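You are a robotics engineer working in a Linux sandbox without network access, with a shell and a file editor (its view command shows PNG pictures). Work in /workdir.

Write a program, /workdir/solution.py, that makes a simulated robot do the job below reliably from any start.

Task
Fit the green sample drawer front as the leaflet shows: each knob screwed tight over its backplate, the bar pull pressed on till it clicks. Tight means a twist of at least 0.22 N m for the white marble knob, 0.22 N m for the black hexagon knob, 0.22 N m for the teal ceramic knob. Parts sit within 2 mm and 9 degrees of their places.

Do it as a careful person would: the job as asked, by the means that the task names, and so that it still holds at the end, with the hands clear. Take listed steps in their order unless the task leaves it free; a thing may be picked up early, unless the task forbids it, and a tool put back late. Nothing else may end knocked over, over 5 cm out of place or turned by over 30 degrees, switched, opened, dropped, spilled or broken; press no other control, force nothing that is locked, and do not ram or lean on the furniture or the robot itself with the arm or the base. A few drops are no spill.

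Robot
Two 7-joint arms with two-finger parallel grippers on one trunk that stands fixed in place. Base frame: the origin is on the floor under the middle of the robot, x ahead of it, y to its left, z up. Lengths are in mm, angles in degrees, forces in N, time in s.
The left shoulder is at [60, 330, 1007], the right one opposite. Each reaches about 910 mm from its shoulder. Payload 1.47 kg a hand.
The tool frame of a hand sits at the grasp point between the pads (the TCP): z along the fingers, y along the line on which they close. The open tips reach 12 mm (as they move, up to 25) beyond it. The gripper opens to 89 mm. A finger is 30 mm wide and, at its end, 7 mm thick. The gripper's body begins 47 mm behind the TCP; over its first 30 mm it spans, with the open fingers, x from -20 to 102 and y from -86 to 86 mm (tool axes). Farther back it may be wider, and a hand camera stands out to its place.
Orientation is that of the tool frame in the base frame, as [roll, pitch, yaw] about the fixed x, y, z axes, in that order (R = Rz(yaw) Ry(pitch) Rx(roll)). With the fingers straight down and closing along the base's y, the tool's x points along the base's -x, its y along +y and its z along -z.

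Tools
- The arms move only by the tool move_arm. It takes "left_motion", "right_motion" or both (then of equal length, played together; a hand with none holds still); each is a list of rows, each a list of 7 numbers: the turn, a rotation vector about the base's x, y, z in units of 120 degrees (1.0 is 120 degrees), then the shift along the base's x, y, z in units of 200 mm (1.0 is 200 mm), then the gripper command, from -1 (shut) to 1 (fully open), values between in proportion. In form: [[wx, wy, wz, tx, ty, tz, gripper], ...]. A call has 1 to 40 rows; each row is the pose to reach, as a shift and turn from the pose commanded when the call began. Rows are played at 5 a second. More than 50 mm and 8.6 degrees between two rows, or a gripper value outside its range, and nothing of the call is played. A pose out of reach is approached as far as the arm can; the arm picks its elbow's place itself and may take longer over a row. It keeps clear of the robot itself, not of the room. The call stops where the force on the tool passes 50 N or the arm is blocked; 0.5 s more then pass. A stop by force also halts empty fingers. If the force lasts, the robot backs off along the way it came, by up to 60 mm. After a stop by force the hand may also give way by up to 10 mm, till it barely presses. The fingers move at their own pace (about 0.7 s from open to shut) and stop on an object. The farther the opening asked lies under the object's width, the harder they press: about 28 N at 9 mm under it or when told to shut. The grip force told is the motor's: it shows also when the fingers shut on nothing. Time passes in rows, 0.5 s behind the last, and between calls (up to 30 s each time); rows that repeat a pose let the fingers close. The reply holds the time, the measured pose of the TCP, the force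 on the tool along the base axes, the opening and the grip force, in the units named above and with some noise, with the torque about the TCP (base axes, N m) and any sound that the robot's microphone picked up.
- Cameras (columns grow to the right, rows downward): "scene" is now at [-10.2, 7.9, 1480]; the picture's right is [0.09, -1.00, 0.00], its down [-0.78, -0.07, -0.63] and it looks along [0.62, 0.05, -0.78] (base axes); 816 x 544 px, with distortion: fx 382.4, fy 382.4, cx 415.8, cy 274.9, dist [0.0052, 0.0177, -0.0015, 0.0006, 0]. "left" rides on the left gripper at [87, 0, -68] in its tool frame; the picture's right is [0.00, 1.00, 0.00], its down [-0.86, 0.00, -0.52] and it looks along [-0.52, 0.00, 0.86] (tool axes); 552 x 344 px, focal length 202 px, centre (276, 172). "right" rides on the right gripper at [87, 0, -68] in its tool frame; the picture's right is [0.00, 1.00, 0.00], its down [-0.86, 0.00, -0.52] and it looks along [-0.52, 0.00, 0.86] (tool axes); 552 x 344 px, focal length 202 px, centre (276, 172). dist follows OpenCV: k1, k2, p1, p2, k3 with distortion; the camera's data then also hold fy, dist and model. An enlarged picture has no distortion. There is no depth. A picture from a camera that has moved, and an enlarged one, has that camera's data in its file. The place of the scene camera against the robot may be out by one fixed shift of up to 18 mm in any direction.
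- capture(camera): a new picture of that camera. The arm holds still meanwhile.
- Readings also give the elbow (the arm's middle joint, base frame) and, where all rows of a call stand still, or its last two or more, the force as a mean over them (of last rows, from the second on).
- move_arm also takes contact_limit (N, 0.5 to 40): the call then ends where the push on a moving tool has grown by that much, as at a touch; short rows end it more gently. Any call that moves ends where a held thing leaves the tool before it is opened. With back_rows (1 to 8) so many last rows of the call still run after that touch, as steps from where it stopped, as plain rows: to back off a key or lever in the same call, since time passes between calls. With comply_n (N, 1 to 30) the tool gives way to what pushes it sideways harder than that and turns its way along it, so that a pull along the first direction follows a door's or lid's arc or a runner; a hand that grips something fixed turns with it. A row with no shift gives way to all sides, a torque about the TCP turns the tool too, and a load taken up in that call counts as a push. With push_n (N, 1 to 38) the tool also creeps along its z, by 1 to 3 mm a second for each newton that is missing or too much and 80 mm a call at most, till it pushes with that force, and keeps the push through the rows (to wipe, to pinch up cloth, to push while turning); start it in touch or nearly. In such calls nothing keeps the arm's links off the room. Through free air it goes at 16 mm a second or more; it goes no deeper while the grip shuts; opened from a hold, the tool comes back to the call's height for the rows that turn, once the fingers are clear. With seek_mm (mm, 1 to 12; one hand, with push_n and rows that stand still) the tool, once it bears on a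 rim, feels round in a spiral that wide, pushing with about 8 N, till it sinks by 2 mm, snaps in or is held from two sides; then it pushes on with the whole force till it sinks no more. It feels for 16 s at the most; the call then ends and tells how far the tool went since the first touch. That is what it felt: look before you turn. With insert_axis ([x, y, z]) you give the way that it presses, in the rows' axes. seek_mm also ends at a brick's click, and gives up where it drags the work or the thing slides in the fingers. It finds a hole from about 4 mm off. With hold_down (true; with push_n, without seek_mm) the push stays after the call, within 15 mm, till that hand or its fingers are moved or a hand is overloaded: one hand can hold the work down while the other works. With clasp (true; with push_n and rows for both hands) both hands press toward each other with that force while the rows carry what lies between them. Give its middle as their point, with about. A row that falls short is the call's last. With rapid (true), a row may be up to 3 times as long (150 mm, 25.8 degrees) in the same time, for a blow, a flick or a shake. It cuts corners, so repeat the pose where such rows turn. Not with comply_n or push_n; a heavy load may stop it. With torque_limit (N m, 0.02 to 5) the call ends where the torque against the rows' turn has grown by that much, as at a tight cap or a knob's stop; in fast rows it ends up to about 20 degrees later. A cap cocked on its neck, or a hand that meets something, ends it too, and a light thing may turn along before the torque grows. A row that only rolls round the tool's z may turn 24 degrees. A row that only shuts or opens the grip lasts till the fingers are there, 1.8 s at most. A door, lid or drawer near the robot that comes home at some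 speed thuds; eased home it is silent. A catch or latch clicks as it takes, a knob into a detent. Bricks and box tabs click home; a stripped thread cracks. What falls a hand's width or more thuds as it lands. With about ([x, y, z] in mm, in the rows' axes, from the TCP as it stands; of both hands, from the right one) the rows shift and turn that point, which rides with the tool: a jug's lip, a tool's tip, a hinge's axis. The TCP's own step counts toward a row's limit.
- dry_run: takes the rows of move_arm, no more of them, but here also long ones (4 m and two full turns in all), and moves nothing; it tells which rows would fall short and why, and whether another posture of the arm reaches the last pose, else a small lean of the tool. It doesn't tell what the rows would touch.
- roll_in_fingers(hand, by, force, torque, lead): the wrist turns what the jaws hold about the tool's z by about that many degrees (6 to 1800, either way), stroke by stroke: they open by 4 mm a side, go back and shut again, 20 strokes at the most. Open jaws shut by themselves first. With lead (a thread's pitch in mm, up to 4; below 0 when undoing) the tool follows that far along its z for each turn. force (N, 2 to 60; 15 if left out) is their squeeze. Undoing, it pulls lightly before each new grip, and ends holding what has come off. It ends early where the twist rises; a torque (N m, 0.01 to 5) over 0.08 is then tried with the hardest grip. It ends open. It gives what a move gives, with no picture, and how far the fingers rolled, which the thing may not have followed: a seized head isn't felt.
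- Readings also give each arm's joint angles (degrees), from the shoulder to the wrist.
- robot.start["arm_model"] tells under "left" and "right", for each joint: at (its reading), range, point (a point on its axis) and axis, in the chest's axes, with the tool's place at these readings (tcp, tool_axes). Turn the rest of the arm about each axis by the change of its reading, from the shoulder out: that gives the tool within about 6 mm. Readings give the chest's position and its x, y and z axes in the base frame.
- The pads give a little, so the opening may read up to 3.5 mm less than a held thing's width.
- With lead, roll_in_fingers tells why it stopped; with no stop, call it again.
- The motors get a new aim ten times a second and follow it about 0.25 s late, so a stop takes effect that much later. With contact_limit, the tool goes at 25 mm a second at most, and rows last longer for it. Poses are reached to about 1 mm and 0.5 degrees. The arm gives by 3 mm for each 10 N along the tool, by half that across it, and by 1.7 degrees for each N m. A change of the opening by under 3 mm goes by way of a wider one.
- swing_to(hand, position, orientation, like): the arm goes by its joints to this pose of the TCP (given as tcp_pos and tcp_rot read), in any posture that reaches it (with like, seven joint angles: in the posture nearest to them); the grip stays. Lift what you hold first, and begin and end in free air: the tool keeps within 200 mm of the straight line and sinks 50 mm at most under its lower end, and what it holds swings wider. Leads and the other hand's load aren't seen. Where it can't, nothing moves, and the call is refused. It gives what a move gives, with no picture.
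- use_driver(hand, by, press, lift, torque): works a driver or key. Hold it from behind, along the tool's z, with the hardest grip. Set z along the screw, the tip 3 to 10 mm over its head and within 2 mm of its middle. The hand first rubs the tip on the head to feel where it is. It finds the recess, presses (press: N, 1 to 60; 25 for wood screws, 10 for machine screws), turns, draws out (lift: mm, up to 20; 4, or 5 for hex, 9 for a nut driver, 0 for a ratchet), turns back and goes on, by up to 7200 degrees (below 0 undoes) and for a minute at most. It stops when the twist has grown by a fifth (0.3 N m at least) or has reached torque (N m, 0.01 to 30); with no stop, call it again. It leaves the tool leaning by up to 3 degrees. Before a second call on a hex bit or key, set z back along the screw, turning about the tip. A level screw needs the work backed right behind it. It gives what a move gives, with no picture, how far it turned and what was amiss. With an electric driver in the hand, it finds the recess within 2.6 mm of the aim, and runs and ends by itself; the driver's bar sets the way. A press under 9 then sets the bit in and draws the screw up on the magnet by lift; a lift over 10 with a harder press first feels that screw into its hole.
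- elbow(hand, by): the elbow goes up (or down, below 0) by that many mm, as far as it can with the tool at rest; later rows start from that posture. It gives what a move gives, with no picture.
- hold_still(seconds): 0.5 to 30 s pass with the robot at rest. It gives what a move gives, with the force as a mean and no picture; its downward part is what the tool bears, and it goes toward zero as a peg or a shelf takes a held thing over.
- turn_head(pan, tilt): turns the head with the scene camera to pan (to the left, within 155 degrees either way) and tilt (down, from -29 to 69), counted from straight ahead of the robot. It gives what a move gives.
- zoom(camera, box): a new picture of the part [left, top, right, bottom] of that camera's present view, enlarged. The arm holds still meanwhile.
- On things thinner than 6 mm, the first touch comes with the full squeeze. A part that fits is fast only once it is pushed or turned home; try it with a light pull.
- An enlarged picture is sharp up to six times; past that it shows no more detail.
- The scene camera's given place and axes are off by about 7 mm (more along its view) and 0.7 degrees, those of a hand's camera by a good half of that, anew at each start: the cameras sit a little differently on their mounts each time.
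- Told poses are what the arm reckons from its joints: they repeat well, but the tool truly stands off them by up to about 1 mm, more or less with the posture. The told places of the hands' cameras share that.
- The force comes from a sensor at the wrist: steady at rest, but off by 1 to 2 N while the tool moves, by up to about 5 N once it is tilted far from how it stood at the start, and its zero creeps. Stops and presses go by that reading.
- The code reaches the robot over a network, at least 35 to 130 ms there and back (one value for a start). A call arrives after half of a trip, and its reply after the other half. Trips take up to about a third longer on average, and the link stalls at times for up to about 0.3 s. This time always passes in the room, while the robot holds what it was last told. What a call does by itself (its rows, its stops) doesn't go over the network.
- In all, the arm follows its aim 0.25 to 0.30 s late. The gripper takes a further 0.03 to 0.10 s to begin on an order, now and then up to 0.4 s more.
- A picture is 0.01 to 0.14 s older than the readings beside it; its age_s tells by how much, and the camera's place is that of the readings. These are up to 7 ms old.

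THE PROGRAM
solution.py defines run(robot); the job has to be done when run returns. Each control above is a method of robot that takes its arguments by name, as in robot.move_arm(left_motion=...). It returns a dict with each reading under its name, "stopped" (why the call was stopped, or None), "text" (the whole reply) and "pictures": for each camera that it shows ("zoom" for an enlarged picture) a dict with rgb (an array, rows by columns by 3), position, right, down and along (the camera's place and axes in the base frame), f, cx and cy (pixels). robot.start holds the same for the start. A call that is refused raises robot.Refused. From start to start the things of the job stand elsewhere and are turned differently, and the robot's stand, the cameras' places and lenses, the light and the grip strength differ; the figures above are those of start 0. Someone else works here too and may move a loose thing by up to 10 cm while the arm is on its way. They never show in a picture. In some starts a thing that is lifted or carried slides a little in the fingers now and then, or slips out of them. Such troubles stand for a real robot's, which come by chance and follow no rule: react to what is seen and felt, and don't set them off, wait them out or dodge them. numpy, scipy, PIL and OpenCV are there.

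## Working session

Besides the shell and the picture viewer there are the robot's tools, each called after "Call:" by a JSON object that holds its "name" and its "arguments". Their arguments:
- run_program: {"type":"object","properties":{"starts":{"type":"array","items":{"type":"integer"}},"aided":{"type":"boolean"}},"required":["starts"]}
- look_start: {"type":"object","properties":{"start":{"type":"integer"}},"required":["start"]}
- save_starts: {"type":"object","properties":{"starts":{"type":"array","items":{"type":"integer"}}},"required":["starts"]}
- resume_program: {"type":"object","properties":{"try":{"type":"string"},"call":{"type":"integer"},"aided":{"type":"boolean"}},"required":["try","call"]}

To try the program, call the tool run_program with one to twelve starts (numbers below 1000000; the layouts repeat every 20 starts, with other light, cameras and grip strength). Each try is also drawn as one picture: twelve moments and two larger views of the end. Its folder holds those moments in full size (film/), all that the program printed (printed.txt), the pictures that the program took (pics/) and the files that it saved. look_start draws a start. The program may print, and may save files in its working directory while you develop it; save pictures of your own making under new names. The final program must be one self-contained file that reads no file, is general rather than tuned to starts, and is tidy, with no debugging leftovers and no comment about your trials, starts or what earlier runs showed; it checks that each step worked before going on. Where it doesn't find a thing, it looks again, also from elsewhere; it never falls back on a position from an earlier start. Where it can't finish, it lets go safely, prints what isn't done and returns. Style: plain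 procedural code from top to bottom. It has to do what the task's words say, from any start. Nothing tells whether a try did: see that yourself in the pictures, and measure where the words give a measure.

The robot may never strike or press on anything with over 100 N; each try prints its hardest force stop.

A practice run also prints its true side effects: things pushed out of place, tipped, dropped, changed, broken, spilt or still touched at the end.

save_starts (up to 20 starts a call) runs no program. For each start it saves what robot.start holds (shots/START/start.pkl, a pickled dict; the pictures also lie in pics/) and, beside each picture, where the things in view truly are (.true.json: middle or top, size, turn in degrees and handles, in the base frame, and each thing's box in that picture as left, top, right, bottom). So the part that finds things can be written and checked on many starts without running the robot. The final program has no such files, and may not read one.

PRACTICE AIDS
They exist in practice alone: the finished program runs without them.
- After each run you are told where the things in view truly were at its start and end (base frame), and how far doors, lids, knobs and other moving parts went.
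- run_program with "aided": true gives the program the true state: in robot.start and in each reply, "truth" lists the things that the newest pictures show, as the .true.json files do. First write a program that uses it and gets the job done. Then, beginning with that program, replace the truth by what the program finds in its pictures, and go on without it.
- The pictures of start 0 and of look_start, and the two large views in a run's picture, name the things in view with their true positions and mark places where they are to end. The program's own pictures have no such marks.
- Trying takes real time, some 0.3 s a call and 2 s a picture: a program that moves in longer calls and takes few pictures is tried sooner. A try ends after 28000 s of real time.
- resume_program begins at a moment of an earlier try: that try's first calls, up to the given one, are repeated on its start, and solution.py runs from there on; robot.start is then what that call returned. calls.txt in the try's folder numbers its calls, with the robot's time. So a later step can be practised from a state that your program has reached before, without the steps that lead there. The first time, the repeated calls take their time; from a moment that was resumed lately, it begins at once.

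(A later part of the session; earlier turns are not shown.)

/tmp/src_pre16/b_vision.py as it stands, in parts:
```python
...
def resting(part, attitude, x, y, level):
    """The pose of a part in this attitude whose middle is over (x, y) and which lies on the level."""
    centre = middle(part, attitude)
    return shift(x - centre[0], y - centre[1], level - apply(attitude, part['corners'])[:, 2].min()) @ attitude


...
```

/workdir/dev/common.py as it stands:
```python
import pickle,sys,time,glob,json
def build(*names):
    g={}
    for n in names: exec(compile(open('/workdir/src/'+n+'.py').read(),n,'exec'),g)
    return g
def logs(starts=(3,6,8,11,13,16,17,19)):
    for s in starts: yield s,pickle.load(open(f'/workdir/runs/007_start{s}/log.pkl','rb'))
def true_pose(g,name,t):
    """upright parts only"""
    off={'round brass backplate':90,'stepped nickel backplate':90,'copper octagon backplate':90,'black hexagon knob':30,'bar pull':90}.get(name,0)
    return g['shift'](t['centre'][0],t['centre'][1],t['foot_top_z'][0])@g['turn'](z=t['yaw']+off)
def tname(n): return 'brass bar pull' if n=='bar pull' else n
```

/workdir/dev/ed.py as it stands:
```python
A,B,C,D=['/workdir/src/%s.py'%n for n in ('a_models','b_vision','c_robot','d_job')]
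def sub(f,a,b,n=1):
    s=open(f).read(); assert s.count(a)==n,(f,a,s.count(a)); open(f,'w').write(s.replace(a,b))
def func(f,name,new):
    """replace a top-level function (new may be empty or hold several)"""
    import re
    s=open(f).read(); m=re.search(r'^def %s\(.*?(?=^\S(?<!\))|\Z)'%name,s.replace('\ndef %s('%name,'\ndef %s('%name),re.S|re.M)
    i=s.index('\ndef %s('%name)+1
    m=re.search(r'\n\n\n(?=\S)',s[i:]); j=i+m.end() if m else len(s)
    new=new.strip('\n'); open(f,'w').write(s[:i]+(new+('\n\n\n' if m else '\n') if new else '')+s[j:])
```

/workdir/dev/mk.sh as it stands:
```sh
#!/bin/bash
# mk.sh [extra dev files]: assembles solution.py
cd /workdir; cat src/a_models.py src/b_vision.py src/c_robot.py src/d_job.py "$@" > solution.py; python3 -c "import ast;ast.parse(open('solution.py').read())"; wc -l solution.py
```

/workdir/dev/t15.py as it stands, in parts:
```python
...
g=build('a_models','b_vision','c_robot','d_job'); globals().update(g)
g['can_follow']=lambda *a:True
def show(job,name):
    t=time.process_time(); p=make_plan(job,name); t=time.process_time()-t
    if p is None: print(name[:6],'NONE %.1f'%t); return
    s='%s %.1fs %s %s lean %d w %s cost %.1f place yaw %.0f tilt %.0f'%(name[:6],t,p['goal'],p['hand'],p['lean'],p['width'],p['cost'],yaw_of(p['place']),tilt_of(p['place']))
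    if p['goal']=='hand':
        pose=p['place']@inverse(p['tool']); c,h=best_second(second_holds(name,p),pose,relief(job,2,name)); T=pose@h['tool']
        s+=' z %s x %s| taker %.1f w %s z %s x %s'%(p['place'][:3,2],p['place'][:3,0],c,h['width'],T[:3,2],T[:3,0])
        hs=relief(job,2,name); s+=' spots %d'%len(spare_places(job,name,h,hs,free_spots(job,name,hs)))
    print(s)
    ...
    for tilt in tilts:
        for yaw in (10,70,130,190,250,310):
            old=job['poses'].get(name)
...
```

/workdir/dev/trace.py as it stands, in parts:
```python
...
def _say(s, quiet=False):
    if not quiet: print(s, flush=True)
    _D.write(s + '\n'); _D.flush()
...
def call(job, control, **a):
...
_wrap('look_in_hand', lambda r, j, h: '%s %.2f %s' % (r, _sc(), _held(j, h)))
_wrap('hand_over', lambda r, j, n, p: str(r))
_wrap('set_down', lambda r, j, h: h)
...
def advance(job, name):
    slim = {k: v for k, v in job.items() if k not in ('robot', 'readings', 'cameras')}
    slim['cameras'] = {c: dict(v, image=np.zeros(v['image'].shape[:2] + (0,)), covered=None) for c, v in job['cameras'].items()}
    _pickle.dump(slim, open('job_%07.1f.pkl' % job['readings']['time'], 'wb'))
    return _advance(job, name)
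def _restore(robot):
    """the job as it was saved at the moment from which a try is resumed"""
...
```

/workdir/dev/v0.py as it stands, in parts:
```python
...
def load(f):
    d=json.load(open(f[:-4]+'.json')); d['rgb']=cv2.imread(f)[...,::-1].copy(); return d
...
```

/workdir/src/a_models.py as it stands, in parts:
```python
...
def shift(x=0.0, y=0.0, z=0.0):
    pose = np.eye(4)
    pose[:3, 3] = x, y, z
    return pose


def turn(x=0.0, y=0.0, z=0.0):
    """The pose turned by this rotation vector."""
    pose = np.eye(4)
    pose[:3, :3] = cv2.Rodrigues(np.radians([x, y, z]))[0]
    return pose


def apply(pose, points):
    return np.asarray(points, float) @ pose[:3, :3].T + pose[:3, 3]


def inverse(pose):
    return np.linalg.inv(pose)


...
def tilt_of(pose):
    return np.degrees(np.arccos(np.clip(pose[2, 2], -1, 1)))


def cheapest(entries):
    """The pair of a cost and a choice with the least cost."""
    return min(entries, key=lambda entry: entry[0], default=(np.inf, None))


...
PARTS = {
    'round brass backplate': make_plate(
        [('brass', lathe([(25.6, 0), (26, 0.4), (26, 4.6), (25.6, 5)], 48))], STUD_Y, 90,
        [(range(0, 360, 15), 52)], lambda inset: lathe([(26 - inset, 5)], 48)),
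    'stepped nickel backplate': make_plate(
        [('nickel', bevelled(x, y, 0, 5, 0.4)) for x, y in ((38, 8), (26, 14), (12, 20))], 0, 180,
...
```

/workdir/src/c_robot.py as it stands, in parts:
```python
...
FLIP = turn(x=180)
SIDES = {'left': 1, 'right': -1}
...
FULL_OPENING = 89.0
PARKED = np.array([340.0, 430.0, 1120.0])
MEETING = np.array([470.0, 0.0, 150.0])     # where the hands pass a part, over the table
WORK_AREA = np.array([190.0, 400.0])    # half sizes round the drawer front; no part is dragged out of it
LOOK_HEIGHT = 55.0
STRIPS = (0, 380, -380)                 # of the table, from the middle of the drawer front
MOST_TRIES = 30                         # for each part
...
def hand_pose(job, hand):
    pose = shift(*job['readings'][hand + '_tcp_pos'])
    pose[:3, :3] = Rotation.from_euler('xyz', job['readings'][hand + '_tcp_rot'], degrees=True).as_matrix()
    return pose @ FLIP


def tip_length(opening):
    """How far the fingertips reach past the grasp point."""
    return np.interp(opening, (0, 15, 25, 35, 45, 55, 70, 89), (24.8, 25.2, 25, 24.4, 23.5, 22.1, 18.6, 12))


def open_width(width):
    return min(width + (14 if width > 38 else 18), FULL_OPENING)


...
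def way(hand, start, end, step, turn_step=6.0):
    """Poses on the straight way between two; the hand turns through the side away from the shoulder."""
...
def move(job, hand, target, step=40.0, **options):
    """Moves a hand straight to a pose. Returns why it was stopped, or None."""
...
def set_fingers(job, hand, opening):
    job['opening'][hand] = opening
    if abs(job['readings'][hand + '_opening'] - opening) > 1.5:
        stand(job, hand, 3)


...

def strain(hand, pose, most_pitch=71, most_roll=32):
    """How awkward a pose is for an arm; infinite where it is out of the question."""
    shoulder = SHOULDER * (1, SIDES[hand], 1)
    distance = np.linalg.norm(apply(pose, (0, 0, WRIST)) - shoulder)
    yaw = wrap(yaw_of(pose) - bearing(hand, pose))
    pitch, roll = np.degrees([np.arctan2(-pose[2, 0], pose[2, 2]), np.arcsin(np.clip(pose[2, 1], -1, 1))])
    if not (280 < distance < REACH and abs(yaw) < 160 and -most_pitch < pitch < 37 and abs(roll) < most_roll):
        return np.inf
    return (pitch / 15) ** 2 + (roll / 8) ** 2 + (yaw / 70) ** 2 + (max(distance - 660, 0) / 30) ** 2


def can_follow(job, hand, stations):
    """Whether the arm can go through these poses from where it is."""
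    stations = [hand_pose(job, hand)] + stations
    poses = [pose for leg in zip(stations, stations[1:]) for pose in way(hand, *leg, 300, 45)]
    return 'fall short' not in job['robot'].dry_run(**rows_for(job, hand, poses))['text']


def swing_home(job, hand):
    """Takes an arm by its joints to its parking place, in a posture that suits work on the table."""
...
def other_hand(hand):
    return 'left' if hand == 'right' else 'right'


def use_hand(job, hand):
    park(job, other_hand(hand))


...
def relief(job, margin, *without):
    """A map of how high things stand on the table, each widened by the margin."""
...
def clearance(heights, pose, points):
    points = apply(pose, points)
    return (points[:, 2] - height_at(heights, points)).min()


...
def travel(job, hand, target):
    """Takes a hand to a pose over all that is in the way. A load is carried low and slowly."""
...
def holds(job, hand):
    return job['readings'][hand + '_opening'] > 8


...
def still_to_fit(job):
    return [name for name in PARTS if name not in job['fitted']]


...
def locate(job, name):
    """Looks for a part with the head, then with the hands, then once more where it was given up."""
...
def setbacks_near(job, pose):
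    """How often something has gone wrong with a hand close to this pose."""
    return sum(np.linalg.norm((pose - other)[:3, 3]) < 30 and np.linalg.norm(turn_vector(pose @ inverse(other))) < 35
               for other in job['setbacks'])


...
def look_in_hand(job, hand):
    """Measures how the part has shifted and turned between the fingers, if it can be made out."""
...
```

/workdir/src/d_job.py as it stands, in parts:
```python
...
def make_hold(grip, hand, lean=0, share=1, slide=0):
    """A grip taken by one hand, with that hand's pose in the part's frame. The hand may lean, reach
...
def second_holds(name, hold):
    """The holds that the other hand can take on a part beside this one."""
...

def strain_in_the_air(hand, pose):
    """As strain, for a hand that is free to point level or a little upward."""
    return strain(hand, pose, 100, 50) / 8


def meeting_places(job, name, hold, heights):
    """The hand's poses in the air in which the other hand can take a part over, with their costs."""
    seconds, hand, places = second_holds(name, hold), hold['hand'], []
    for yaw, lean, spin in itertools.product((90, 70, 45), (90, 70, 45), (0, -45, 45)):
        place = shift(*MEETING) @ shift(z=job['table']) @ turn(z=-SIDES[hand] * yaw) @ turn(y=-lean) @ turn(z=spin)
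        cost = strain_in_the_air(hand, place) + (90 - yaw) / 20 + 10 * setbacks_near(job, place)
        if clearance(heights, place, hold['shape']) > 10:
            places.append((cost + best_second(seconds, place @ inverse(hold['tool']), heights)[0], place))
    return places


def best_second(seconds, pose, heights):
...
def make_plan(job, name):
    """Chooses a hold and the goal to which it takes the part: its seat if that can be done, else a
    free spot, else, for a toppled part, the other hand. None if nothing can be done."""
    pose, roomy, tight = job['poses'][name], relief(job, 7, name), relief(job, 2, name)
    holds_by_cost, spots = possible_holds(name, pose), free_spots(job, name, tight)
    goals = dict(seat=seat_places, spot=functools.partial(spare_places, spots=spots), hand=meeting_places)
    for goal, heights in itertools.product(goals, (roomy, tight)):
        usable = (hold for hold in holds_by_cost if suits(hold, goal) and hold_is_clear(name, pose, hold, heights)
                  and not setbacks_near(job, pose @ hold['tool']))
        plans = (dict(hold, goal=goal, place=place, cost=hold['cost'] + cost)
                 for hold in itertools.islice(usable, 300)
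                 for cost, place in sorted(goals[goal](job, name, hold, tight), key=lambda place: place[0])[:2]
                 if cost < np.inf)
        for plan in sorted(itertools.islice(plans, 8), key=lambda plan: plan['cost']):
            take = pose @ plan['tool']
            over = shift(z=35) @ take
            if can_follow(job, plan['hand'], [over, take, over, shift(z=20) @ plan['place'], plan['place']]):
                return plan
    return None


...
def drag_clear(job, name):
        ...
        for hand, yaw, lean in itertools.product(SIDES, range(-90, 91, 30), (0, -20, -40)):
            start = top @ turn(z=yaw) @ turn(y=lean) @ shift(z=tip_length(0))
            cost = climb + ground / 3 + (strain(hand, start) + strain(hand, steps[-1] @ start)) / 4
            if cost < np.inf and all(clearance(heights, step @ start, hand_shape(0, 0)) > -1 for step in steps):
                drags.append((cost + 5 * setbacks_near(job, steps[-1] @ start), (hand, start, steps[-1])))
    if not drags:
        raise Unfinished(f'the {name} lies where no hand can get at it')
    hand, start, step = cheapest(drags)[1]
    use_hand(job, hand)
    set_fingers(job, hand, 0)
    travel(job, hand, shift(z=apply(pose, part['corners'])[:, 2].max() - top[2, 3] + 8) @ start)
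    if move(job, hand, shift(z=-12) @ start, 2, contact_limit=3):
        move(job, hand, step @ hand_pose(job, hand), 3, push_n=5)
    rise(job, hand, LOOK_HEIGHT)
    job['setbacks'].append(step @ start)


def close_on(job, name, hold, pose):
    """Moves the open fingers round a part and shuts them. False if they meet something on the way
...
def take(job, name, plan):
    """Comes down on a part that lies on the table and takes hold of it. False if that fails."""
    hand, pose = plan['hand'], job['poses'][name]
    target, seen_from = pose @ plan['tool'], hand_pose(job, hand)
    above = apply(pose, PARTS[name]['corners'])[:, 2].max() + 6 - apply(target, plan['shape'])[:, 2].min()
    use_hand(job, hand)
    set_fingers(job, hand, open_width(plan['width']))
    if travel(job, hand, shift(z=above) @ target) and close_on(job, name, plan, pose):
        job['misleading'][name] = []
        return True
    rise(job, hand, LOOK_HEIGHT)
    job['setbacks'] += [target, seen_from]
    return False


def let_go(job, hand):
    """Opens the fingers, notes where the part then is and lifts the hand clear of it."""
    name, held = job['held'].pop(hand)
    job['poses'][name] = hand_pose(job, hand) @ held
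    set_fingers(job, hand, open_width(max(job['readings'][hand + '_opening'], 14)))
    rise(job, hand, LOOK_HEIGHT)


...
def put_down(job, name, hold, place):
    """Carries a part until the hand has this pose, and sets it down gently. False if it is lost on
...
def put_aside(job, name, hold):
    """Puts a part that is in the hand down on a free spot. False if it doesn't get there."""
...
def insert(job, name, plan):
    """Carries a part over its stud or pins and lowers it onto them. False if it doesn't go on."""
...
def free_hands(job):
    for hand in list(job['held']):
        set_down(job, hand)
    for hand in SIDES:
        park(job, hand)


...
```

View /workdir/runs/016_start4/film/10_402s.png

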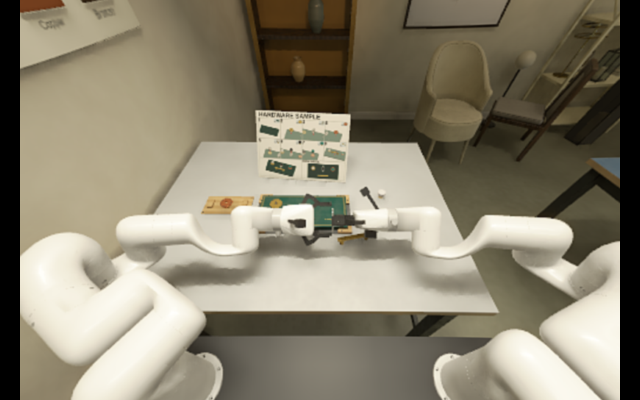

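```bash
cd /workdir; cat > dev/x4.py <<'EOF'

def _fk(m,q):
    R=np.eye(3);t=np.zeros(3);pts=[]
    for a,p,q0,qi in zip(m['axis'],m['point'],m['at'],q):
        a=np.array(a);a=a/np.linalg.norm(a);p=np.array(p)
        pts.append(R@p+t)
        Ri=Rotation.from_rotvec(a*np.radians(qi-q0)).as_matrix()
        t=t+R@(p-Ri@p);R=R@Ri
    return np.array(pts)+[0,0,1007]
def run(robot):
    job = dict(robot=robot, readings=dict(robot.start), opening=dict.fromkeys(SIDES, FULL_OPENING), postures={}, table=None)
    for h in SIDES: swing_home(job, h)
    h = 'left'; m = robot.start['arm_model'][h]
    def show(tag):
        q = np.array(job['readings'][h + '_joint angles']); P = _fk(m, q)
        _say('%s J%s elbow %s w %s w7 %s' % (tag, q.round().astype(int), P[3].round().astype(int), P[4].round().astype(int), P[6].round().astype(int)))
    show('home')
    for x, z, yaw, lean, spin in ((470, 1000, 90, 90, 45), (470, 1000, 90, 90, -45), (470, 1000, 90, 90, 0), (470, 1000, 90, 70, 0), (400, 960, 90, 90, 45), (550, 960, 90, 90, 45), (550, 960, 90, 90, -45), (470, 930, 90, 90, 45)):
        start = shift(560, 320, 850) @ turn(z=-100 * (spin > 0))
        move(job, h, start)
        place = shift(x, 0, z) @ turn(z=-yaw) @ turn(y=-lean) @ turn(z=spin)
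        _say('--- %s' % ((x, z, yaw, lean, spin),))
        for k, p in enumerate(way(h, start, place, 110, 40)):
            s = move(job, h, p, 18); show('  in  %s' % s)
        place = place @ shift(z=70); move(job, h, place, 10); show('  back')
        for k, p in enumerate(way(h, place, shift(*PARKED), 150, 50)):
            s = move(job, h, p); show('  out %s' % s)
        swing_home(job, h)
    print(' ' * 2500)
EOF
dev/mk.sh dev/trace.py dev/x4.py
```

```text
1645 solution.py
```

Call:
{"name": "run_program", "arguments": {"starts": [4], "aided": true}}

```text
start 4: the program ran to its end; ended at 187 s after 82 calls; force stops 0; side effects: none; picture: runs/017_start4/film.png
truly, at the start (base frame, mm): round brass backplate middle [660.0, 353.0, 757.0], turned -90.0 degrees; stepped nickel backplate middle [664.0, 495.0, 757.0], turned -91.0 degrees; copper octagon backplate middle [661.0, 430.0, 757.0], turned -91.0 degrees; white marble knob middle [718.0, -241.0, 755.0], turned -156.0 degrees; black hexagon knob middle [588.0, -397.0, 756.0], turned -62.0 degrees; teal ceramic knob middle [574.0, -192.0, 756.0], turned -123.0 degrees; brass bar pull middle [483.0, -101.0, 756.0], turned -77.0 degrees; sample drawer front middle [615.0, 100.0, 761.0], turned -90.0 degrees
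truly, at the end (base frame, mm): round brass backplate middle [660.0, 353.0, 757.0], turned -90.0 degrees; stepped nickel backplate middle [664.0, 495.0, 757.0], turned -91.0 degrees; copper octagon backplate middle [661.0, 430.0, 757.0], turned -91.0 degrees; white marble knob middle [718.0, -241.0, 755.0], turned -156.0 degrees; black hexagon knob middle [588.0, -397.0, 756.0], turned -62.0 degrees; teal ceramic knob middle [574.0, -192.0, 756.0], turned -123.0 degrees; brass bar pull middle [483.0, -101.0, 756.0], turned -77.0 degrees
```

```bash
cd /workdir; cut -c1-150 runs/017_start4/printed.txt
```

```text
home J[-19 -34  -1 122   0  92 -20] elbow [ -53  292 1280] w [ 268  405 1367] w7 [ 340  430 1270]
--- (470, 1000, 90, 90, 45)
  in  None J[ -4  15   6 112  21  64 -98] elbow [ 186  333 1277] w [ 505  317 1132] w7 [ 562  293 1026]
  in  None J[ -7  15  10 113  44  73 -95] elbow [ 184  337 1277] w [ 502  318 1129] w7 [ 548  263 1029]
  in  None J[ -8  13  14 121  68  76 -95] elbow [ 175  334 1281] w [ 474  297 1101] w7 [ 517  217 1018]
  in  None J[ -6  11  20 132  99  79 -99] elbow [ 165  323 1285] w [ 424  247 1061] w7 [ 469  150 1000]
  back J[-12   9  14 134  91  87 -98] elbow [ 158  337 1288] w [ 425  317 1061] w7 [ 471  220 1000]
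  out None J[-19 -32  10 150  73  71 -77] elbow [ -40  286 1284] w [ 290  354 1186] w7 [ 380  312 1113]
  out None J[-35 -48  13 143  40  77 -50] elbow [ -84  216 1241] w [ 234  360 1284] w7 [ 331  366 1209]
  out None J[-49 -37  19 122  11  93 -33] elbow [ -16  218 1272] w [ 275  388 1367] w7 [ 340  430 1271]
--- (470, 1000, 90, 90, -45)
  in  None J[ -6  -2  17 142  -7  17 -15] elbow [ 102  319 1301] w [ 375  269 1086] w7 [ 479  244 1025]
  in  None J[  49   -6  -21  141  108    1 -143] elbow [  86  329 1304] w [ 345  183 1116] w7 [ 424  216 1028]
  in  None J[  26   -8   -7  145  112   40 -175] elbow [  70  332 1304] w [ 344  234 1107] w7 [ 423  200 1019]
  in  None J[ -94  -45   98  135  126  119 -175] elbow [ 127  122 1209] w [ 413  247 1049] w7 [ 471  150 1000]
  back J[-102  -54   93  137  124  134 -175] elbow [ 161  108 1178] w [ 412  317 1048] w7 [470 220 999]
  out None J[ -70  -80   46  161  106  107 -131] elbow [   2   51 1093] w [ 233  305 1166] w7 [ 343  291 1113]
  out None J[-85 -86  32 144  67 106 -96] elbow [  63   40 1074] w [ 221  278 1278] w7 [ 310  328 1209]
  out None J[-111  -66   40  117   40  116  -72] elbow [ 180  106 1162] w [ 317  357 1367] w7 [ 341  429 1270]
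--- (470, 1000, 90, 90, 0)
  in  None J[ -8  -1  19 141  16  18 -26] elbow [ 104  319 1301] w [ 379  270 1088] w7 [ 485  262 1025]
  in  None J[   7   -8   13  144   86   19 -103] elbow [  70  317 1304] w [ 348  223 1111] w7 [ 440  235 1031]
  in  None J[   6   -6    8  143  101   50 -134] elbow [  81  320 1304] w [ 363  252 1106] w7 [ 440  209 1020]
  in  None J[   6   11    8  132  100   81 -144] elbow [ 164  313 1285] w [ 425  247 1060] w7 [470 150 999]
  back J[   0    9    2  134   92   88 -143] elbow [ 156  328 1289] w [ 423  317 1061] w7 [ 469  220 1001]
  out None J[  -9  -38    7  155   75   57 -105] elbow [ -77  302 1270] w [ 262  331 1180] w7 [ 362  303 1115]
  out None J[-30 -54  14 147  37  69 -58] elbow [-111  214 1222] w [ 216  333 1274] w7 [ 320  347 1209]
  out None J[-51 -37  20 122  12  93 -34] elbow [ -13  213 1271] w [ 277  387 1367] w7 [ 340  430 1270]
--- (470, 1000, 90, 70, 0)
  in  None J[ -9   0  19 138   8  26 -19] elbow [ 110  321 1300] w [ 395  271 1101] w7 [ 495  257 1030]
  in  None J[  3  -8  16 143  54  20 -73] elbow [  70  315 1304] w [ 351  223 1115] w7 [ 455  221 1048]
  in  None J[   9   -8   11  140   82   37 -112] elbow [  68  318 1304] w [ 359  218 1135] w7 [ 447  190 1054]
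  in  None J[   9    2    9  130   86   64 -128] elbow [ 118  312 1298] w [ 411  217 1128] w7 [ 470  141 1052]
  back J[   4   -3    4  132   79   72 -125] elbow [  95  324 1303] w [ 408  282 1149] w7 [ 470  207 1075]
  out None J[ -8 -38  10 148  57  56 -87] elbow [ -79  303 1269] w [ 269  308 1221] w7 [ 372  282 1158]
  out None J[-27 -49  14 141  29  72 -52] elbow [-100  233 1238] w [ 233  327 1297] w7 [ 333  338 1227]
  out None J[-44 -36  16 122   9  92 -31] elbow [ -25  228 1273] w [ 273  391 1366] w7 [ 338  430 1269]
--- (400, 960, 90, 90, 45)
  in  None J[ -5  13   7 117  22  62 -99] elbow [ 176  333 1281] w [ 489  317 1122] w7 [ 546  293 1016]
  in  None J[ -7  10  10 122  45  70 -98] elbow [ 164  334 1286] w [ 468  314 1112] w7 [ 513  263 1009]
  in  None J[  -7    8   13  133   72   75 -101] elbow [ 151  329 1290] w [ 427  294 1076] w7 [465 217 988]
  in  None J[  -4    7   19  145  103   81 -108] elbow [ 146  318 1292] w [ 365  246 1027] w7 [400 149 959]
  back J[ -10    5   13  147   92   88 -107] elbow [ 138  332 1294] w [ 366  317 1027] w7 [401 220 960]
  out None J[-19 -41   9 160  73  72 -79] elbow [ -82  274 1262] w [ 245  352 1162] w7 [ 335  312 1087]
  out None J[-35 -53  12 147  40  78 -51] elbow [-100  204 1224] w [ 211  359 1272] w7 [ 307  366 1196]
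  out None J[-50 -37  19 122  11  93 -33] elbow [ -14  216 1272] w [ 276  389 1367] w7 [ 340  430 1270]
--- (550, 960, 90, 90, 45)
  in  None J[ -5  19   7 108  21  64 -97] elbow [ 206  335 1266] w [ 525  318 1121] w7 [ 583  292 1015]
  in  None J[ -8  23  12 105  42  72 -94] elbow [ 223  343 1255] w [ 541  318 1109] w7 [ 588  262 1009]
  in  None J[-11  26  18 108  64  74 -93] elbow [ 234  348 1248] w [ 533  298 1070] w7 [577 217 988]
  in  None J[-11  30  25 115  91  74 -98] elbow [ 247  345 1238] w [ 506  247 1021] w7 [551 150 960]
  back J[-18  28  22 117  86  81 -98] elbow [ 236  365 1244] w [ 503  317 1021] w7 [549 220 961]
  out None J[-23 -18  17 143  77  66 -83] elbow [  29  300 1302] w [ 348  352 1164] w7 [ 434  313 1085]
  out None J[-36 -43  17 142  42  72 -51] elbow [ -63  223 1256] w [ 260  359 1272] w7 [ 357  366 1195]
  out None J[-50 -37  19 122  12  93 -34] elbow [ -15  216 1272] w [ 276  388 1368] w7 [ 340  430 1271]
--- (550, 960, 90, 90, -45)
  in  None J[ -7   3  17 139 -12  16 -11] elbow [ 129  323 1296] w [ 396  272 1074] w7 [ 499  243 1014]
  in  None J[ -58   32   90  141   65  -24 -118] elbow [ 186  434 1256] w [ 362  191 1073] w7 [ 463  217 1009]
  in  None J[ -63   66   89  143   26  -17 -132] elbow [ 229  544 1127] w [ 374  238 1031] w7 [483 200 989]
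  in  None J[ -53   87   85  121   14   23 -150] elbow [ 278  533 1016] w [478 247 980] w7 [551 150 959]
  back J[ -64   85   84  123   14   32 -151] elbow [ 236  569 1027] w [476 317 980] w7 [549 220 960]
  out None J[-114   47  127  159   30    2 -109] elbow [  21  525 1228] w [ 280  317 1114] w7 [ 397  291 1086]
  out None J[-169   50  171  152   -3   48  -37] elbow [-128  376 1233] w [ 222  344 1241] w7 [ 336  328 1195]
  out None J[-150   42  150  121  -20   97    4] elbow [ -69  435 1254] w [ 264  436 1366] w7 [ 340  430 1269]
--- (470, 930, 90, 90, 45)
  in  None J[ -5  16   7 113  22  62 -99] elbow [ 193  335 1273] w [ 506  318 1114] w7 [ 563  294 1008]
  in  None J[ -8  18  11 115  44  69 -98] elbow [ 199  339 1270] w [ 503  314 1096] w7 [548 262 994]
  in  None J[ -10   19   17  122   68   72 -100] elbow [ 203  340 1268] w [ 479  292 1055] w7 [517 216 966]
  in  None J[ -10   23   24  131   97   77 -108] elbow [ 220  336 1258] w [436 248 996] w7 [470 150 929]
  back J[ -16   21   19  133   89   83 -108] elbow [ 209  355 1264] w [434 317 996] w7 [469 220 929]
  out None J[-21 -27  14 153  77  68 -85] elbow [ -16  286 1291] w [ 297  351 1147] w7 [ 381  312 1066]
  out None J[-35 -48  15 146  42  74 -52] elbow [ -84  211 1239] w [ 235  357 1263] w7 [ 331  365 1186]
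  out None J[-52 -37  20 122  12  93 -34] elbow [ -11  210 1270] w [ 277  386 1367] w7 [ 340  430 1271]
                                                                                                                                                      
```

```bash
cd /workdir; cat > /tmp/k.py <<'EOF'
import sys; sys.path.insert(0,'/workdir/dev')
from common import *; from kin import *
g=build('a_models','b_vision','c_robot','d_job'); globals().update(g)
s=pickle.load(open('/workdir/shots/0/start.pkl','rb'))
np.set_printoptions(precision=0,suppress=True)
for h,sg in SIDES.items():
    m=s['arm_model'][h]
    for lean,spin in ((90,0),(90,45),(90,90),(70,0),(25,90),(0,90)):
        P=shift(470,0,920)@turn(z=-sg*90)@turn(y=-lean)@turn(z=sg*spin); T=P@FLIP
        for q0 in ([-5,15,10,130,lean,80,-90*sg],[-5,15,10*sg,130,lean*sg,80,-90*sg]):
            q,e=ik(m,T[:3,3],T[:3,:3],np.array(q0,float)); print(h,lean,spin,P[:3,0].round(1).tolist(),q,round(e,1),end=' | ')
        print()
EOF
python3 /tmp/k.py
```

```text
left 90 0 [0.0, -0.0, 1.0] [   0.   23.   13.  130.   99.   80. -154.] 0.0 | left 90 0 [0.0, -0.0, 1.0] [   0.   23.   13.  130.   99.   80. -154.] 0.0 | 
left 90 45 [0.7, -0.0, 0.7] [  -1.   23.   14.  130.   99.   80. -109.] 0.0 | left 90 45 [0.7, -0.0, 0.7] [  -1.   23.   14.  130.   99.   80. -109.] 0.0 | 
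left 90 90 [1.0, 0.0, 0.0] [ -2.  23.  15. 130.  98.  79. -64.] 0.0 | left 90 90 [1.0, 0.0, 0.0] [ -2.  23.  15. 130.  98.  79. -64.] 0.0 | 
left 70 0 [0.0, -0.3, 0.9] [   3.   12.   16.  131.   90.   60. -140.] 0.0 | left 70 0 [0.0, -0.3, 0.9] [   3.   12.   16.  131.   90.   60. -140.] 0.0 | 
left 25 90 [1.0, 0.0, 0.0] [ 15.   6.  18. 123.  30.  41.  12.] 0.0 | left 25 90 [1.0, 0.0, 0.0] [ 15.   6.  18. 123.  30.  41.  12.] 0.0 | 
left 0 90 [1.0, 0.0, 0.0] [ 27.  13.  13. 108.  -3.  58.  41.] 0.0 | left 0 90 [1.0, 0.0, 0.0] [ 27.  13.  13. 108.  -3.  58.  41.] 0.0 | 
right 90 0 [0.0, 0.0, 1.0] [-45. 104.  88. 102. 164. -33.  92.] 0.0 | right 90 0 [0.0, 0.0, 1.0] [-45. 118. 103. 106. 131. -39. 120.] 0.0 | 
right 90 45 [0.7, 0.0, 0.7] [-45. 100.  84. 102. 175. -32. 127.] 0.0 | right 90 45 [0.7, 0.0, 0.7] [  94.  118.  -79.  135. -142.  130.  -29.] 0.0 | 
right 90 90 [1.0, -0.0, 0.0] [  2.  23.  11. 130.  99.  81. -64.] 0.0 | right 90 90 [1.0, -0.0, 0.0] [ 140.  -81. -118.  106. -134.  -38.  128.] 0.0 | 
right 70 0 [0.0, 0.3, 0.9] [-42.  80.  87. 105. 157. -31. 115.] 0.0 | right 70 0 [0.0, 0.3, 0.9] [-42.  96. 102. 109. 124. -40. 143.] 0.0 | 
right 25 90 [1.0, -0.0, 0.0] [  5.   7.  28. 123.  28.  40.  13.] 0.0 | right 25 90 [1.0, -0.0, 0.0] [ 11.   6.  22. 123.  29.  41.  12.] 0.0 | 
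right 0 90 [1.0, 0.0, 0.0] [ 10.  15.  32. 108.  -9.  59.  45.] 0.0 | right 0 90 [1.0, 0.0, 0.0] [ 19.  14.  21. 108.  -6.  59.  43.] 0.0 | 
```

```bash
cd /workdir; cat > /tmp/e.py <<'EOF'
import sys; sys.path.insert(0,'/workdir/dev')
from ed import *
func(C,'swing_home','''
def swing(job, hand, pose):
    """Takes an arm by its joints to a pose in free air, with the elbow up."""
    rotation = Rotation.from_matrix((pose @ FLIP)[:3, :3])
    goal = dict(hand=hand, position=pose[:3, 3].tolist(), orientation=rotation.as_euler('xyz', degrees=True).tolist())
    share = tilt_of(pose) / 90
    try:
        call(job, 'swing_to', like=(HAND_DOWN + share * (HAND_LEVEL - HAND_DOWN)).tolist(), **goal)
    except job['robot'].Refused:
        call(job, 'swing_to', **goal)


def swing_home(job, hand):
    swing(job, hand, shift(*PARKED * (1, SIDES[hand], 1)))
    job['postures'][hand] = np.array(job['readings'][hand + '_joint angles'])
''')
sub(C,'''MEETING = np.array([470.0, 0.0, 150.0])     # where the hands pass a part, over the table
''','''HAND_DOWN = np.array([-20, -20, 0, 110, 0, 90, -20])    # joint angles that suit a hand that points down
HAND_LEVEL = np.array([0, 20, 15, 130, 95, 75, -100])   # and one that points at the other hand
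MEETING_X, MEETING_HEIGHT = 470.0, 180.0                # where the hands pass a part
''')
sub(C,"def strain(hand, pose, most_pitch=71, most_roll=32):","def strain(hand, pose):")
sub(C,"-most_pitch < pitch < 37 and abs(roll) < most_roll","-71 < pitch < 37 and abs(roll) < 32")
func(D,'strain_in_the_air','''
def meeting_point(job, y=0.0):
    return shift(MEETING_X, y, job['table'] + MEETING_HEIGHT)


def strain_at_meeting(hand, pose):
    """How awkward a pose is where the hands meet: the wrist belongs on its own side or on top, the
    camera on top or away from the robot."""
    wrist, camera = pose[:3, 2] @ (0, 0.75 * SIDES[hand], 0.6), pose[:3, 0] @ (0.7, 0, 0.7)
    return 12 * (1 - wrist) - camera if wrist > 0.45 and camera > 0.4 else np.inf
''')
func(D,'meeting_places','''
def meeting_places(job, name, hold, heights):
    """The hand's poses in the air in which the other hand can take a part over, with their costs."""
    seconds, hand, places = second_holds(name, hold), hold['hand'], []
    for lean, spin in itertools.product((85, 65), (0, 45, 90)):
        place = meeting_point(job) @ turn(z=-90 * SIDES[hand]) @ turn(y=-lean) @ turn(z=spin * SIDES[hand])
        cost = strain_at_meeting(hand, place) + best_second(seconds, place @ inverse(hold['tool']))[0]
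        if clearance(heights, place, hold['shape']) > 10:
            places.append((cost + 3 * setbacks_near(job, place), place))
    return places
''')
func(D,'best_second','''
def best_second(seconds, pose):
    """The cost of the easiest of these holds on a part in the air, and that hold."""
    return cheapest((hold['cost'] + strain_at_meeting(hold['hand'], pose @ hold['tool']), hold) for hold in seconds)
''')
sub(D,'''            take = pose @ plan['tool']
            over = shift(z=35) @ take
            if can_follow(job, plan['hand'], [over, take, over, shift(z=20) @ plan['place'], plan['place']]):
''','''            stations = [shift(z=z) @ pose @ plan['tool'] for z in (35, 0, 35)]
            stations += [shift(z=z) @ plan['place'] for z in (20, 0) if goal != 'hand']
            use_hand(job, plan['hand'])
            if can_follow(job, plan['hand'], stations):
''')
sub(D,'''    use_hand(job, hand)
    set_fingers(job, hand, open_width(plan['width']))
    if travel''','''    set_fingers(job, hand, open_width(plan['width']))
    if travel''')
func(D,'hand_over','''
def take_over(job, name, hold):
    """Has the other hand take hold of a part that is held out to it. Returns its hold, or None."""
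    giver, taker = hold['hand'], other_hand(hold['hand'])
    look_in_hand(job, giver)
    pose = hand_pose(job, giver) @ job['held'][giver][1]
    cost, second = best_second(second_holds(name, hold), pose)
    if cost == np.inf or not holds(job, giver):
        return None
    set_fingers(job, taker, open_width(second['width']))
    swing(job, taker, pose @ second['tool'] @ shift(z=STAND_OFF))
    return second if close_on(job, name, second, pose) else None


def hand_over(job, name, plan):
    """Passes a toppled part to the other hand, which puts it down upright. If that hand gets no
    hold, the part goes back to where it lay. Returns whether it is known where the part is."""
    giver = plan['hand']
    travel(job, giver, meeting_point(job, 150 * SIDES[giver]))
    if not holds(job, giver):
        let_go(job, giver)
        return False
    swing(job, giver, plan['place'])
    second = take_over(job, name, plan)
    keeper = (second or plan)['hand']
    empty = other_hand(keeper)
    if job['held'].pop(empty, None):
        set_fingers(job, empty, open_width(plan['width']))
    move(job, empty, hand_pose(job, empty) @ shift(z=STAND_OFF), 10)
    swing_home(job, empty)
    swing(job, keeper, meeting_point(job, 150 * SIDES[keeper]))
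    if second:
        return put_aside(job, name, second)
    job['setbacks'].append(plan['place'])
    return put_down(job, name, plan, job['poses'][name] @ plan['tool'])
''')
sub(C,"LOOK_HEIGHT = 55.0\n","LOOK_HEIGHT, STAND_OFF = 55.0, 80.0\n")
sub('/workdir/dev/t15.py',"best_second(second_holds(name,p),pose,relief(job,2,name))","best_second(second_holds(name,p),pose)")
sub('/workdir/dev/t15.py',"g['can_follow']=lambda *a:True","g['can_follow']=g['use_hand']=lambda *a:True")
sub('/workdir/dev/t15.py',"(10,70,130,190,250,310)","(10,130,310)")
EOF
python3 /tmp/e.py; timeout 500 python3 -u dev/t15.py
```

```text
steppe 0.2s hand left lean -175 w 76 cost 8.3 place yaw -90 tilt 85 z [-0.   1.   0.1] x [ 0.  -0.1  1. ]| taker 2.3 w 40 z [ 0. -1.  0.] x [ 1.  0. -0.] spots 70
180 10 round  0.6s hand right lean -180 w 52 cost 4.5 place yaw 0 tilt 85 z [-0.  -1.   0.1] x [ 1. -0.  0.]| taker 2.8 w 52 z [ 0.   1.  -0.1] x [0.3 0.1 1. ] spots 130
180 130 round  0.6s hand right lean -180 w 52 cost 4.5 place yaw 0 tilt 85 z [-0.  -1.   0.1] x [ 1. -0.  0.]| taker 2.8 w 52 z [ 0.   1.  -0.1] x [0.3 0.1 1. ] spots 130
180 310 round  0.6s hand right lean -180 w 52 cost 4.5 place yaw 0 tilt 85 z [-0.  -1.   0.1] x [ 1. -0.  0.]| taker 2.8 w 52 z [ 0.   1.  -0.1] x [0.3 0.1 1. ] spots 130
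180 10 steppe 0.1s hand right lean -180 w 40 cost 7.7 place yaw 90 tilt 85 z [-0.  -1.   0.1] x [0.  0.1 1. ]| taker 6.0 w 76 z [ 0.   1.  -0.1] x [ 1. -0. -0.] spots 22
180 130 steppe 0.2s hand right lean -180 w 76 cost 10.7 place yaw 90 tilt 85 z [-0.  -1.   0.1] x [0.  0.1 1. ]| taker 3.0 w 40 z [ 0.   1.  -0.1] x [ 1. -0. -0.] spots 75
180 310 steppe 0.2s hand right lean -180 w 76 cost 10.7 place yaw 90 tilt 85 z [-0.  -1.   0.1] x [0.  0.1 1. ]| taker 3.0 w 40 z [ 0.   1.  -0.1] x [ 1. -0.  0.] spots 75
180 10 copper 0.2s hand right lean -180 w 50 cost 4.7 place yaw 90 tilt 85 z [-0.  -1.   0.1] x [0.  0.1 1. ]| taker 3.0 w 50 z [ 0.   1.  -0.1] x [ 1. -0. -0.] spots 115
180 130 copper 0.2s hand right lean -180 w 50 cost 4.9 place yaw 90 tilt 85 z [-0.  -1.   0.1] x [0.  0.1 1. ]| taker 3.0 w 50 z [ 0.   1.  -0.1] x [ 1. -0. -0.] spots 115
180 310 copper 0.2s hand right lean -180 w 50 cost 4.9 place yaw 90 tilt 85 z [-0.  -1.   0.1] x [0.  0.1 1. ]| taker 3.0 w 50 z [ 0.   1.  -0.1] x [ 1. -0.  0.] spots 115
90 10 white  0.4s spot right lean -65 w 34 cost 27.0 place yaw 40 tilt 65
90 130 white  0.4s spot right lean -55 w 34 cost 32.8 place yaw 40 tilt 55
90 310 white  1.1s hand left lean -110 w 22 cost 12.4 place yaw -90 tilt 65 z [-0.   0.9  0.4] x [ 0.  -0.4  0.9]| taker 2.0 w 34 z [ 0.  -0.7  0.7] x [1.  0.2 0.2] spots 105
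180 10 white  1.0s hand left lean -180 w 22 cost 9.3 place yaw -85 tilt 85 z [-0.   1.   0.1] x [ 0.7 -0.1  0.7]| taker 4.9 w 34 z [ 0.  -1.  -0.1] x [ 0.7 -0.1  0.7] spots 105
180 130 white  1.0s hand left lean -180 w 22 cost 9.3 place yaw -85 tilt 85 z [-0.   1.   0.1] x [ 0.7 -0.1  0.7]| taker 4.9 w 34 z [ 0.  -1.  -0.1] x [ 0.7 -0.1  0.7] spots 105
180 310 white  1.0s hand left lean -180 w 22 cost 9.3 place yaw -85 tilt 85 z [-0.   1.   0.1] x [ 0.7 -0.1  0.7]| taker 4.9 w 34 z [ 0.  -1.  -0.1] x [ 0.7 -0.1  0.7] spots 105
90 10 black  0.4s spot right lean -65 w 32 cost 27.0 place yaw 40 tilt 65
90 130 black  0.4s spot right lean -55 w 32 cost 26.0 place yaw 40 tilt 55
90 310 black  0.8s hand left lean -105 w 22 cost 13.9 place yaw -90 tilt 65 z [-0.   0.9  0.4] x [ 0.  -0.4  0.9]| taker 2.1 w 32 z [ 0.  -0.6  0.8] x [0.9 0.4 0.3] spots 105
180 10 black  0.7s hand left lean -180 w 22 cost 9.3 place yaw -85 tilt 85 z [-0.   1.   0.1] x [ 0.7 -0.1  0.7]| taker 4.9 w 32 z [ 0.  -1.  -0.1] x [ 0.7 -0.1  0.7] spots 105
180 130 black  0.7s hand left lean -180 w 22 cost 9.3 place yaw -85 tilt 85 z [-0.   1.   0.1] x [ 0.7 -0.1  0.7]| taker 4.9 w 32 z [ 0.  -1.  -0.1] x [ 0.7 -0.1  0.7] spots 105
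180 310 black  0.7s hand left lean -180 w 22 cost 9.3 place yaw -85 tilt 85 z [-0.   1.   0.1] x [ 0.7 -0.1  0.7]| taker 4.9 w 32 z [ 0.  -1.  -0.1] x [ 0.7 -0.1  0.7] spots 105
70 10 teal c 0.5s spot right lean -50 w 34.5 cost 15.5 place yaw 40 tilt 50
70 130 teal c 0.5s spot left lean 35 w 34.5 cost 20.2 place yaw -40 tilt 35
70 310 teal c 0.6s spot right lean -40 w 34.5 cost 32.4 place yaw 40 tilt 40
180 10 teal c 1.0s hand left lean -180 w 22 cost 9.3 place yaw -85 tilt 85 z [-0.   1.   0.1] x [ 0.7 -0.1  0.7]| taker 4.9 w 34.5 z [ 0.  -1.  -0.1] x [ 0.7 -0.1  0.7] spots 105
180 130 teal c 0.9s hand left lean -180 w 22 cost 9.3 place yaw -85 tilt 85 z [-0.   1.   0.1] x [ 0.7 -0.1  0.7]| taker 4.9 w 34.5 z [ 0.  -1.  -0.1] x [ 0.7 -0.1  0.7] spots 105
180 310 teal c 1.0s hand left lean -180 w 22 cost 9.3 place yaw -85 tilt 85 z [-0.   1.   0.1] x [ 0.7 -0.1  0.7]| taker 4.9 w 34.5 z [ 0.  -1.  -0.1] x [ 0.7 -0.1  0.7] spots 105
93 10 bar pu 0.1s hand right lean -100 w 16 cost 10.4 place yaw 90 tilt 65 z [-0.  -0.9  0.4] x [0.  0.4 0.9]| taker 0.2 w 14 z [0.  0.6 0.8] x [ 1. -0. -0.] spots 30
93 130 bar pu 0.4s hand right lean -100 w 16 cost 12.6 place yaw 90 tilt 65 z [-0.  -0.9  0.4] x [0.  0.4 0.9]| taker 0.2 w 14 z [0.  0.6 0.8] x [ 1. -0. -0.] spots 30
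93 310 bar pu 0.1s hand left lean -100 w 16 cost 10.4 place yaw -90 tilt 65 z [-0.   0.9  0.4] x [ 0.  -0.4  0.9]| taker 0.2 w 14 z [ 0.  -0.6  0.8] x [ 1.  0. -0.] spots 30
180 10 bar pu 0.2s hand right lean -175 w 16 cost 7.2 place yaw 90 tilt 85 z [-0.  -1.   0.1] x [0.  0.1 1. ]| taker 2.3 w 14 z [0. 1. 0.] x [ 1. -0. -0.] spots 30
180 130 bar pu 0.1s hand left lean -175 w 16 cost 7.1 place yaw -90 tilt 85 z [-0.   1.   0.1] x [ 0.  -0.1  1. ]| taker 2.3 w 14 z [ 0. -1.  0.] x [1. 0. 0.] spots 30
180 310 bar pu 0.1s hand left lean -175 w 16 cost 7.1 place yaw -90 tilt 85 z [-0.   1.   0.1] x [ 0.  -0.1  1. ]| taker 2.3 w 14 z [ 0. -1.  0.] x [ 1.  0. -0.] spots 30
```

```bash
cd /workdir; cat > dev/x3.py <<'EOF'

_RESUME = '015_start4'
def _flip(job, name, x, y):
    """puts a part upside down on the table"""
    global suits, second_holds, put_aside
    keep = suits, second_holds, put_aside
    suits = lambda hold, goal: goal == 'hand' and hold['lean'] == 0 and 'fit' in hold['uses'] and hold['tool'][2, 3] > PARTS[name]['grips'][0]['frame'][2, 3] + tip_length(hold['width']) - 0.6 * hold['depth']
    def second_holds(name, hold):
        first = cKDTree(apply(hold['tool'], hold['shape']))
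        seconds = [make_hold(g, other_hand(hold['hand']), 180, s) for g in PARTS[name]['grips'] for s in (1, 0.55) if 'pass' in g['uses']]
        return [s for s in seconds if (first.query(apply(s['tool'], s['shape']))[0] > 6).all()]
    def put_aside(job, name, hold):
        pose = resting(PARTS[name], turn(z=20) @ inverse(hold['tool']), x, y, job['table'])
        return put_down(job, name, hold, pose @ hold['tool'])
    advance(job, name)
    suits, second_holds, put_aside = keep
def _erect(job, name, n=4):
    known = False
    for k in range(n):
        if not known: locate(job, name)
        known = advance(job, name)
        if known and tilt_of(job['poses'][name]) < 10: break
def run(robot):
    job = _restore(robot); job['setbacks'] = []
    name = still_to_fit(job)[0]; known = True
    for k in range(3):
        if not known: locate(job, name)
        known = advance(job, name)
        if name in job['fitted']: break
    for name, x, y in (('black hexagon knob', 440, 200), ('bar pull', 420, 300), ('white marble knob', 430, -100)):
        _say('=== flip ' + name); _flip(job, name, x, y)
        _say('=== erect ' + name); _erect(job, name)
    free_hands(job)
    print(' ' * 2500)
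EOF
dev/mk.sh dev/trace.py dev/x3.py
```

```text
1675 solution.py
```

Call:
{"name": "resume_program", "arguments": {"try": "015_start4", "call": 193, "aided": true}}

```text
start 4: the program ran to its end; ended at 1235 s after 490 calls; force stops 0; side effects: hardware marble on the floor; picture: runs/018_start4/film.png
truly, at the start (base frame, mm): round brass backplate middle [660.0, 353.0, 757.0], turned -90.0 degrees; stepped nickel backplate middle [664.0, 495.0, 757.0], turned -91.0 degrees; copper octagon backplate middle [661.0, 430.0, 757.0], turned -91.0 degrees; white marble knob middle [718.0, -241.0, 755.0], turned -156.0 degrees; black hexagon knob middle [588.0, -397.0, 756.0], turned -62.0 degrees; teal ceramic knob middle [574.0, -192.0, 756.0], turned -123.0 degrees; brass bar pull middle [483.0, -101.0, 756.0], turned -77.0 degrees; sample drawer front middle [615.0, 100.0, 761.0], turned -90.0 degrees
truly, at the end (base frame, mm): round brass backplate middle [648.0, 215.0, 766.0], turned -90.0 degrees; stepped nickel backplate middle [632.0, 77.0, 766.0], turned -89.0 degrees; copper octagon backplate middle [661.0, 430.0, 757.0], turned -91.0 degrees; black hexagon knob middle [590.0, 1.0, 780.0], turned -80.0 degrees; teal ceramic knob middle [574.0, -192.0, 756.0], turned -123.0 degrees; brass bar pull middle [470.0, 140.0, 756.0], turned -90.0 degrees
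```

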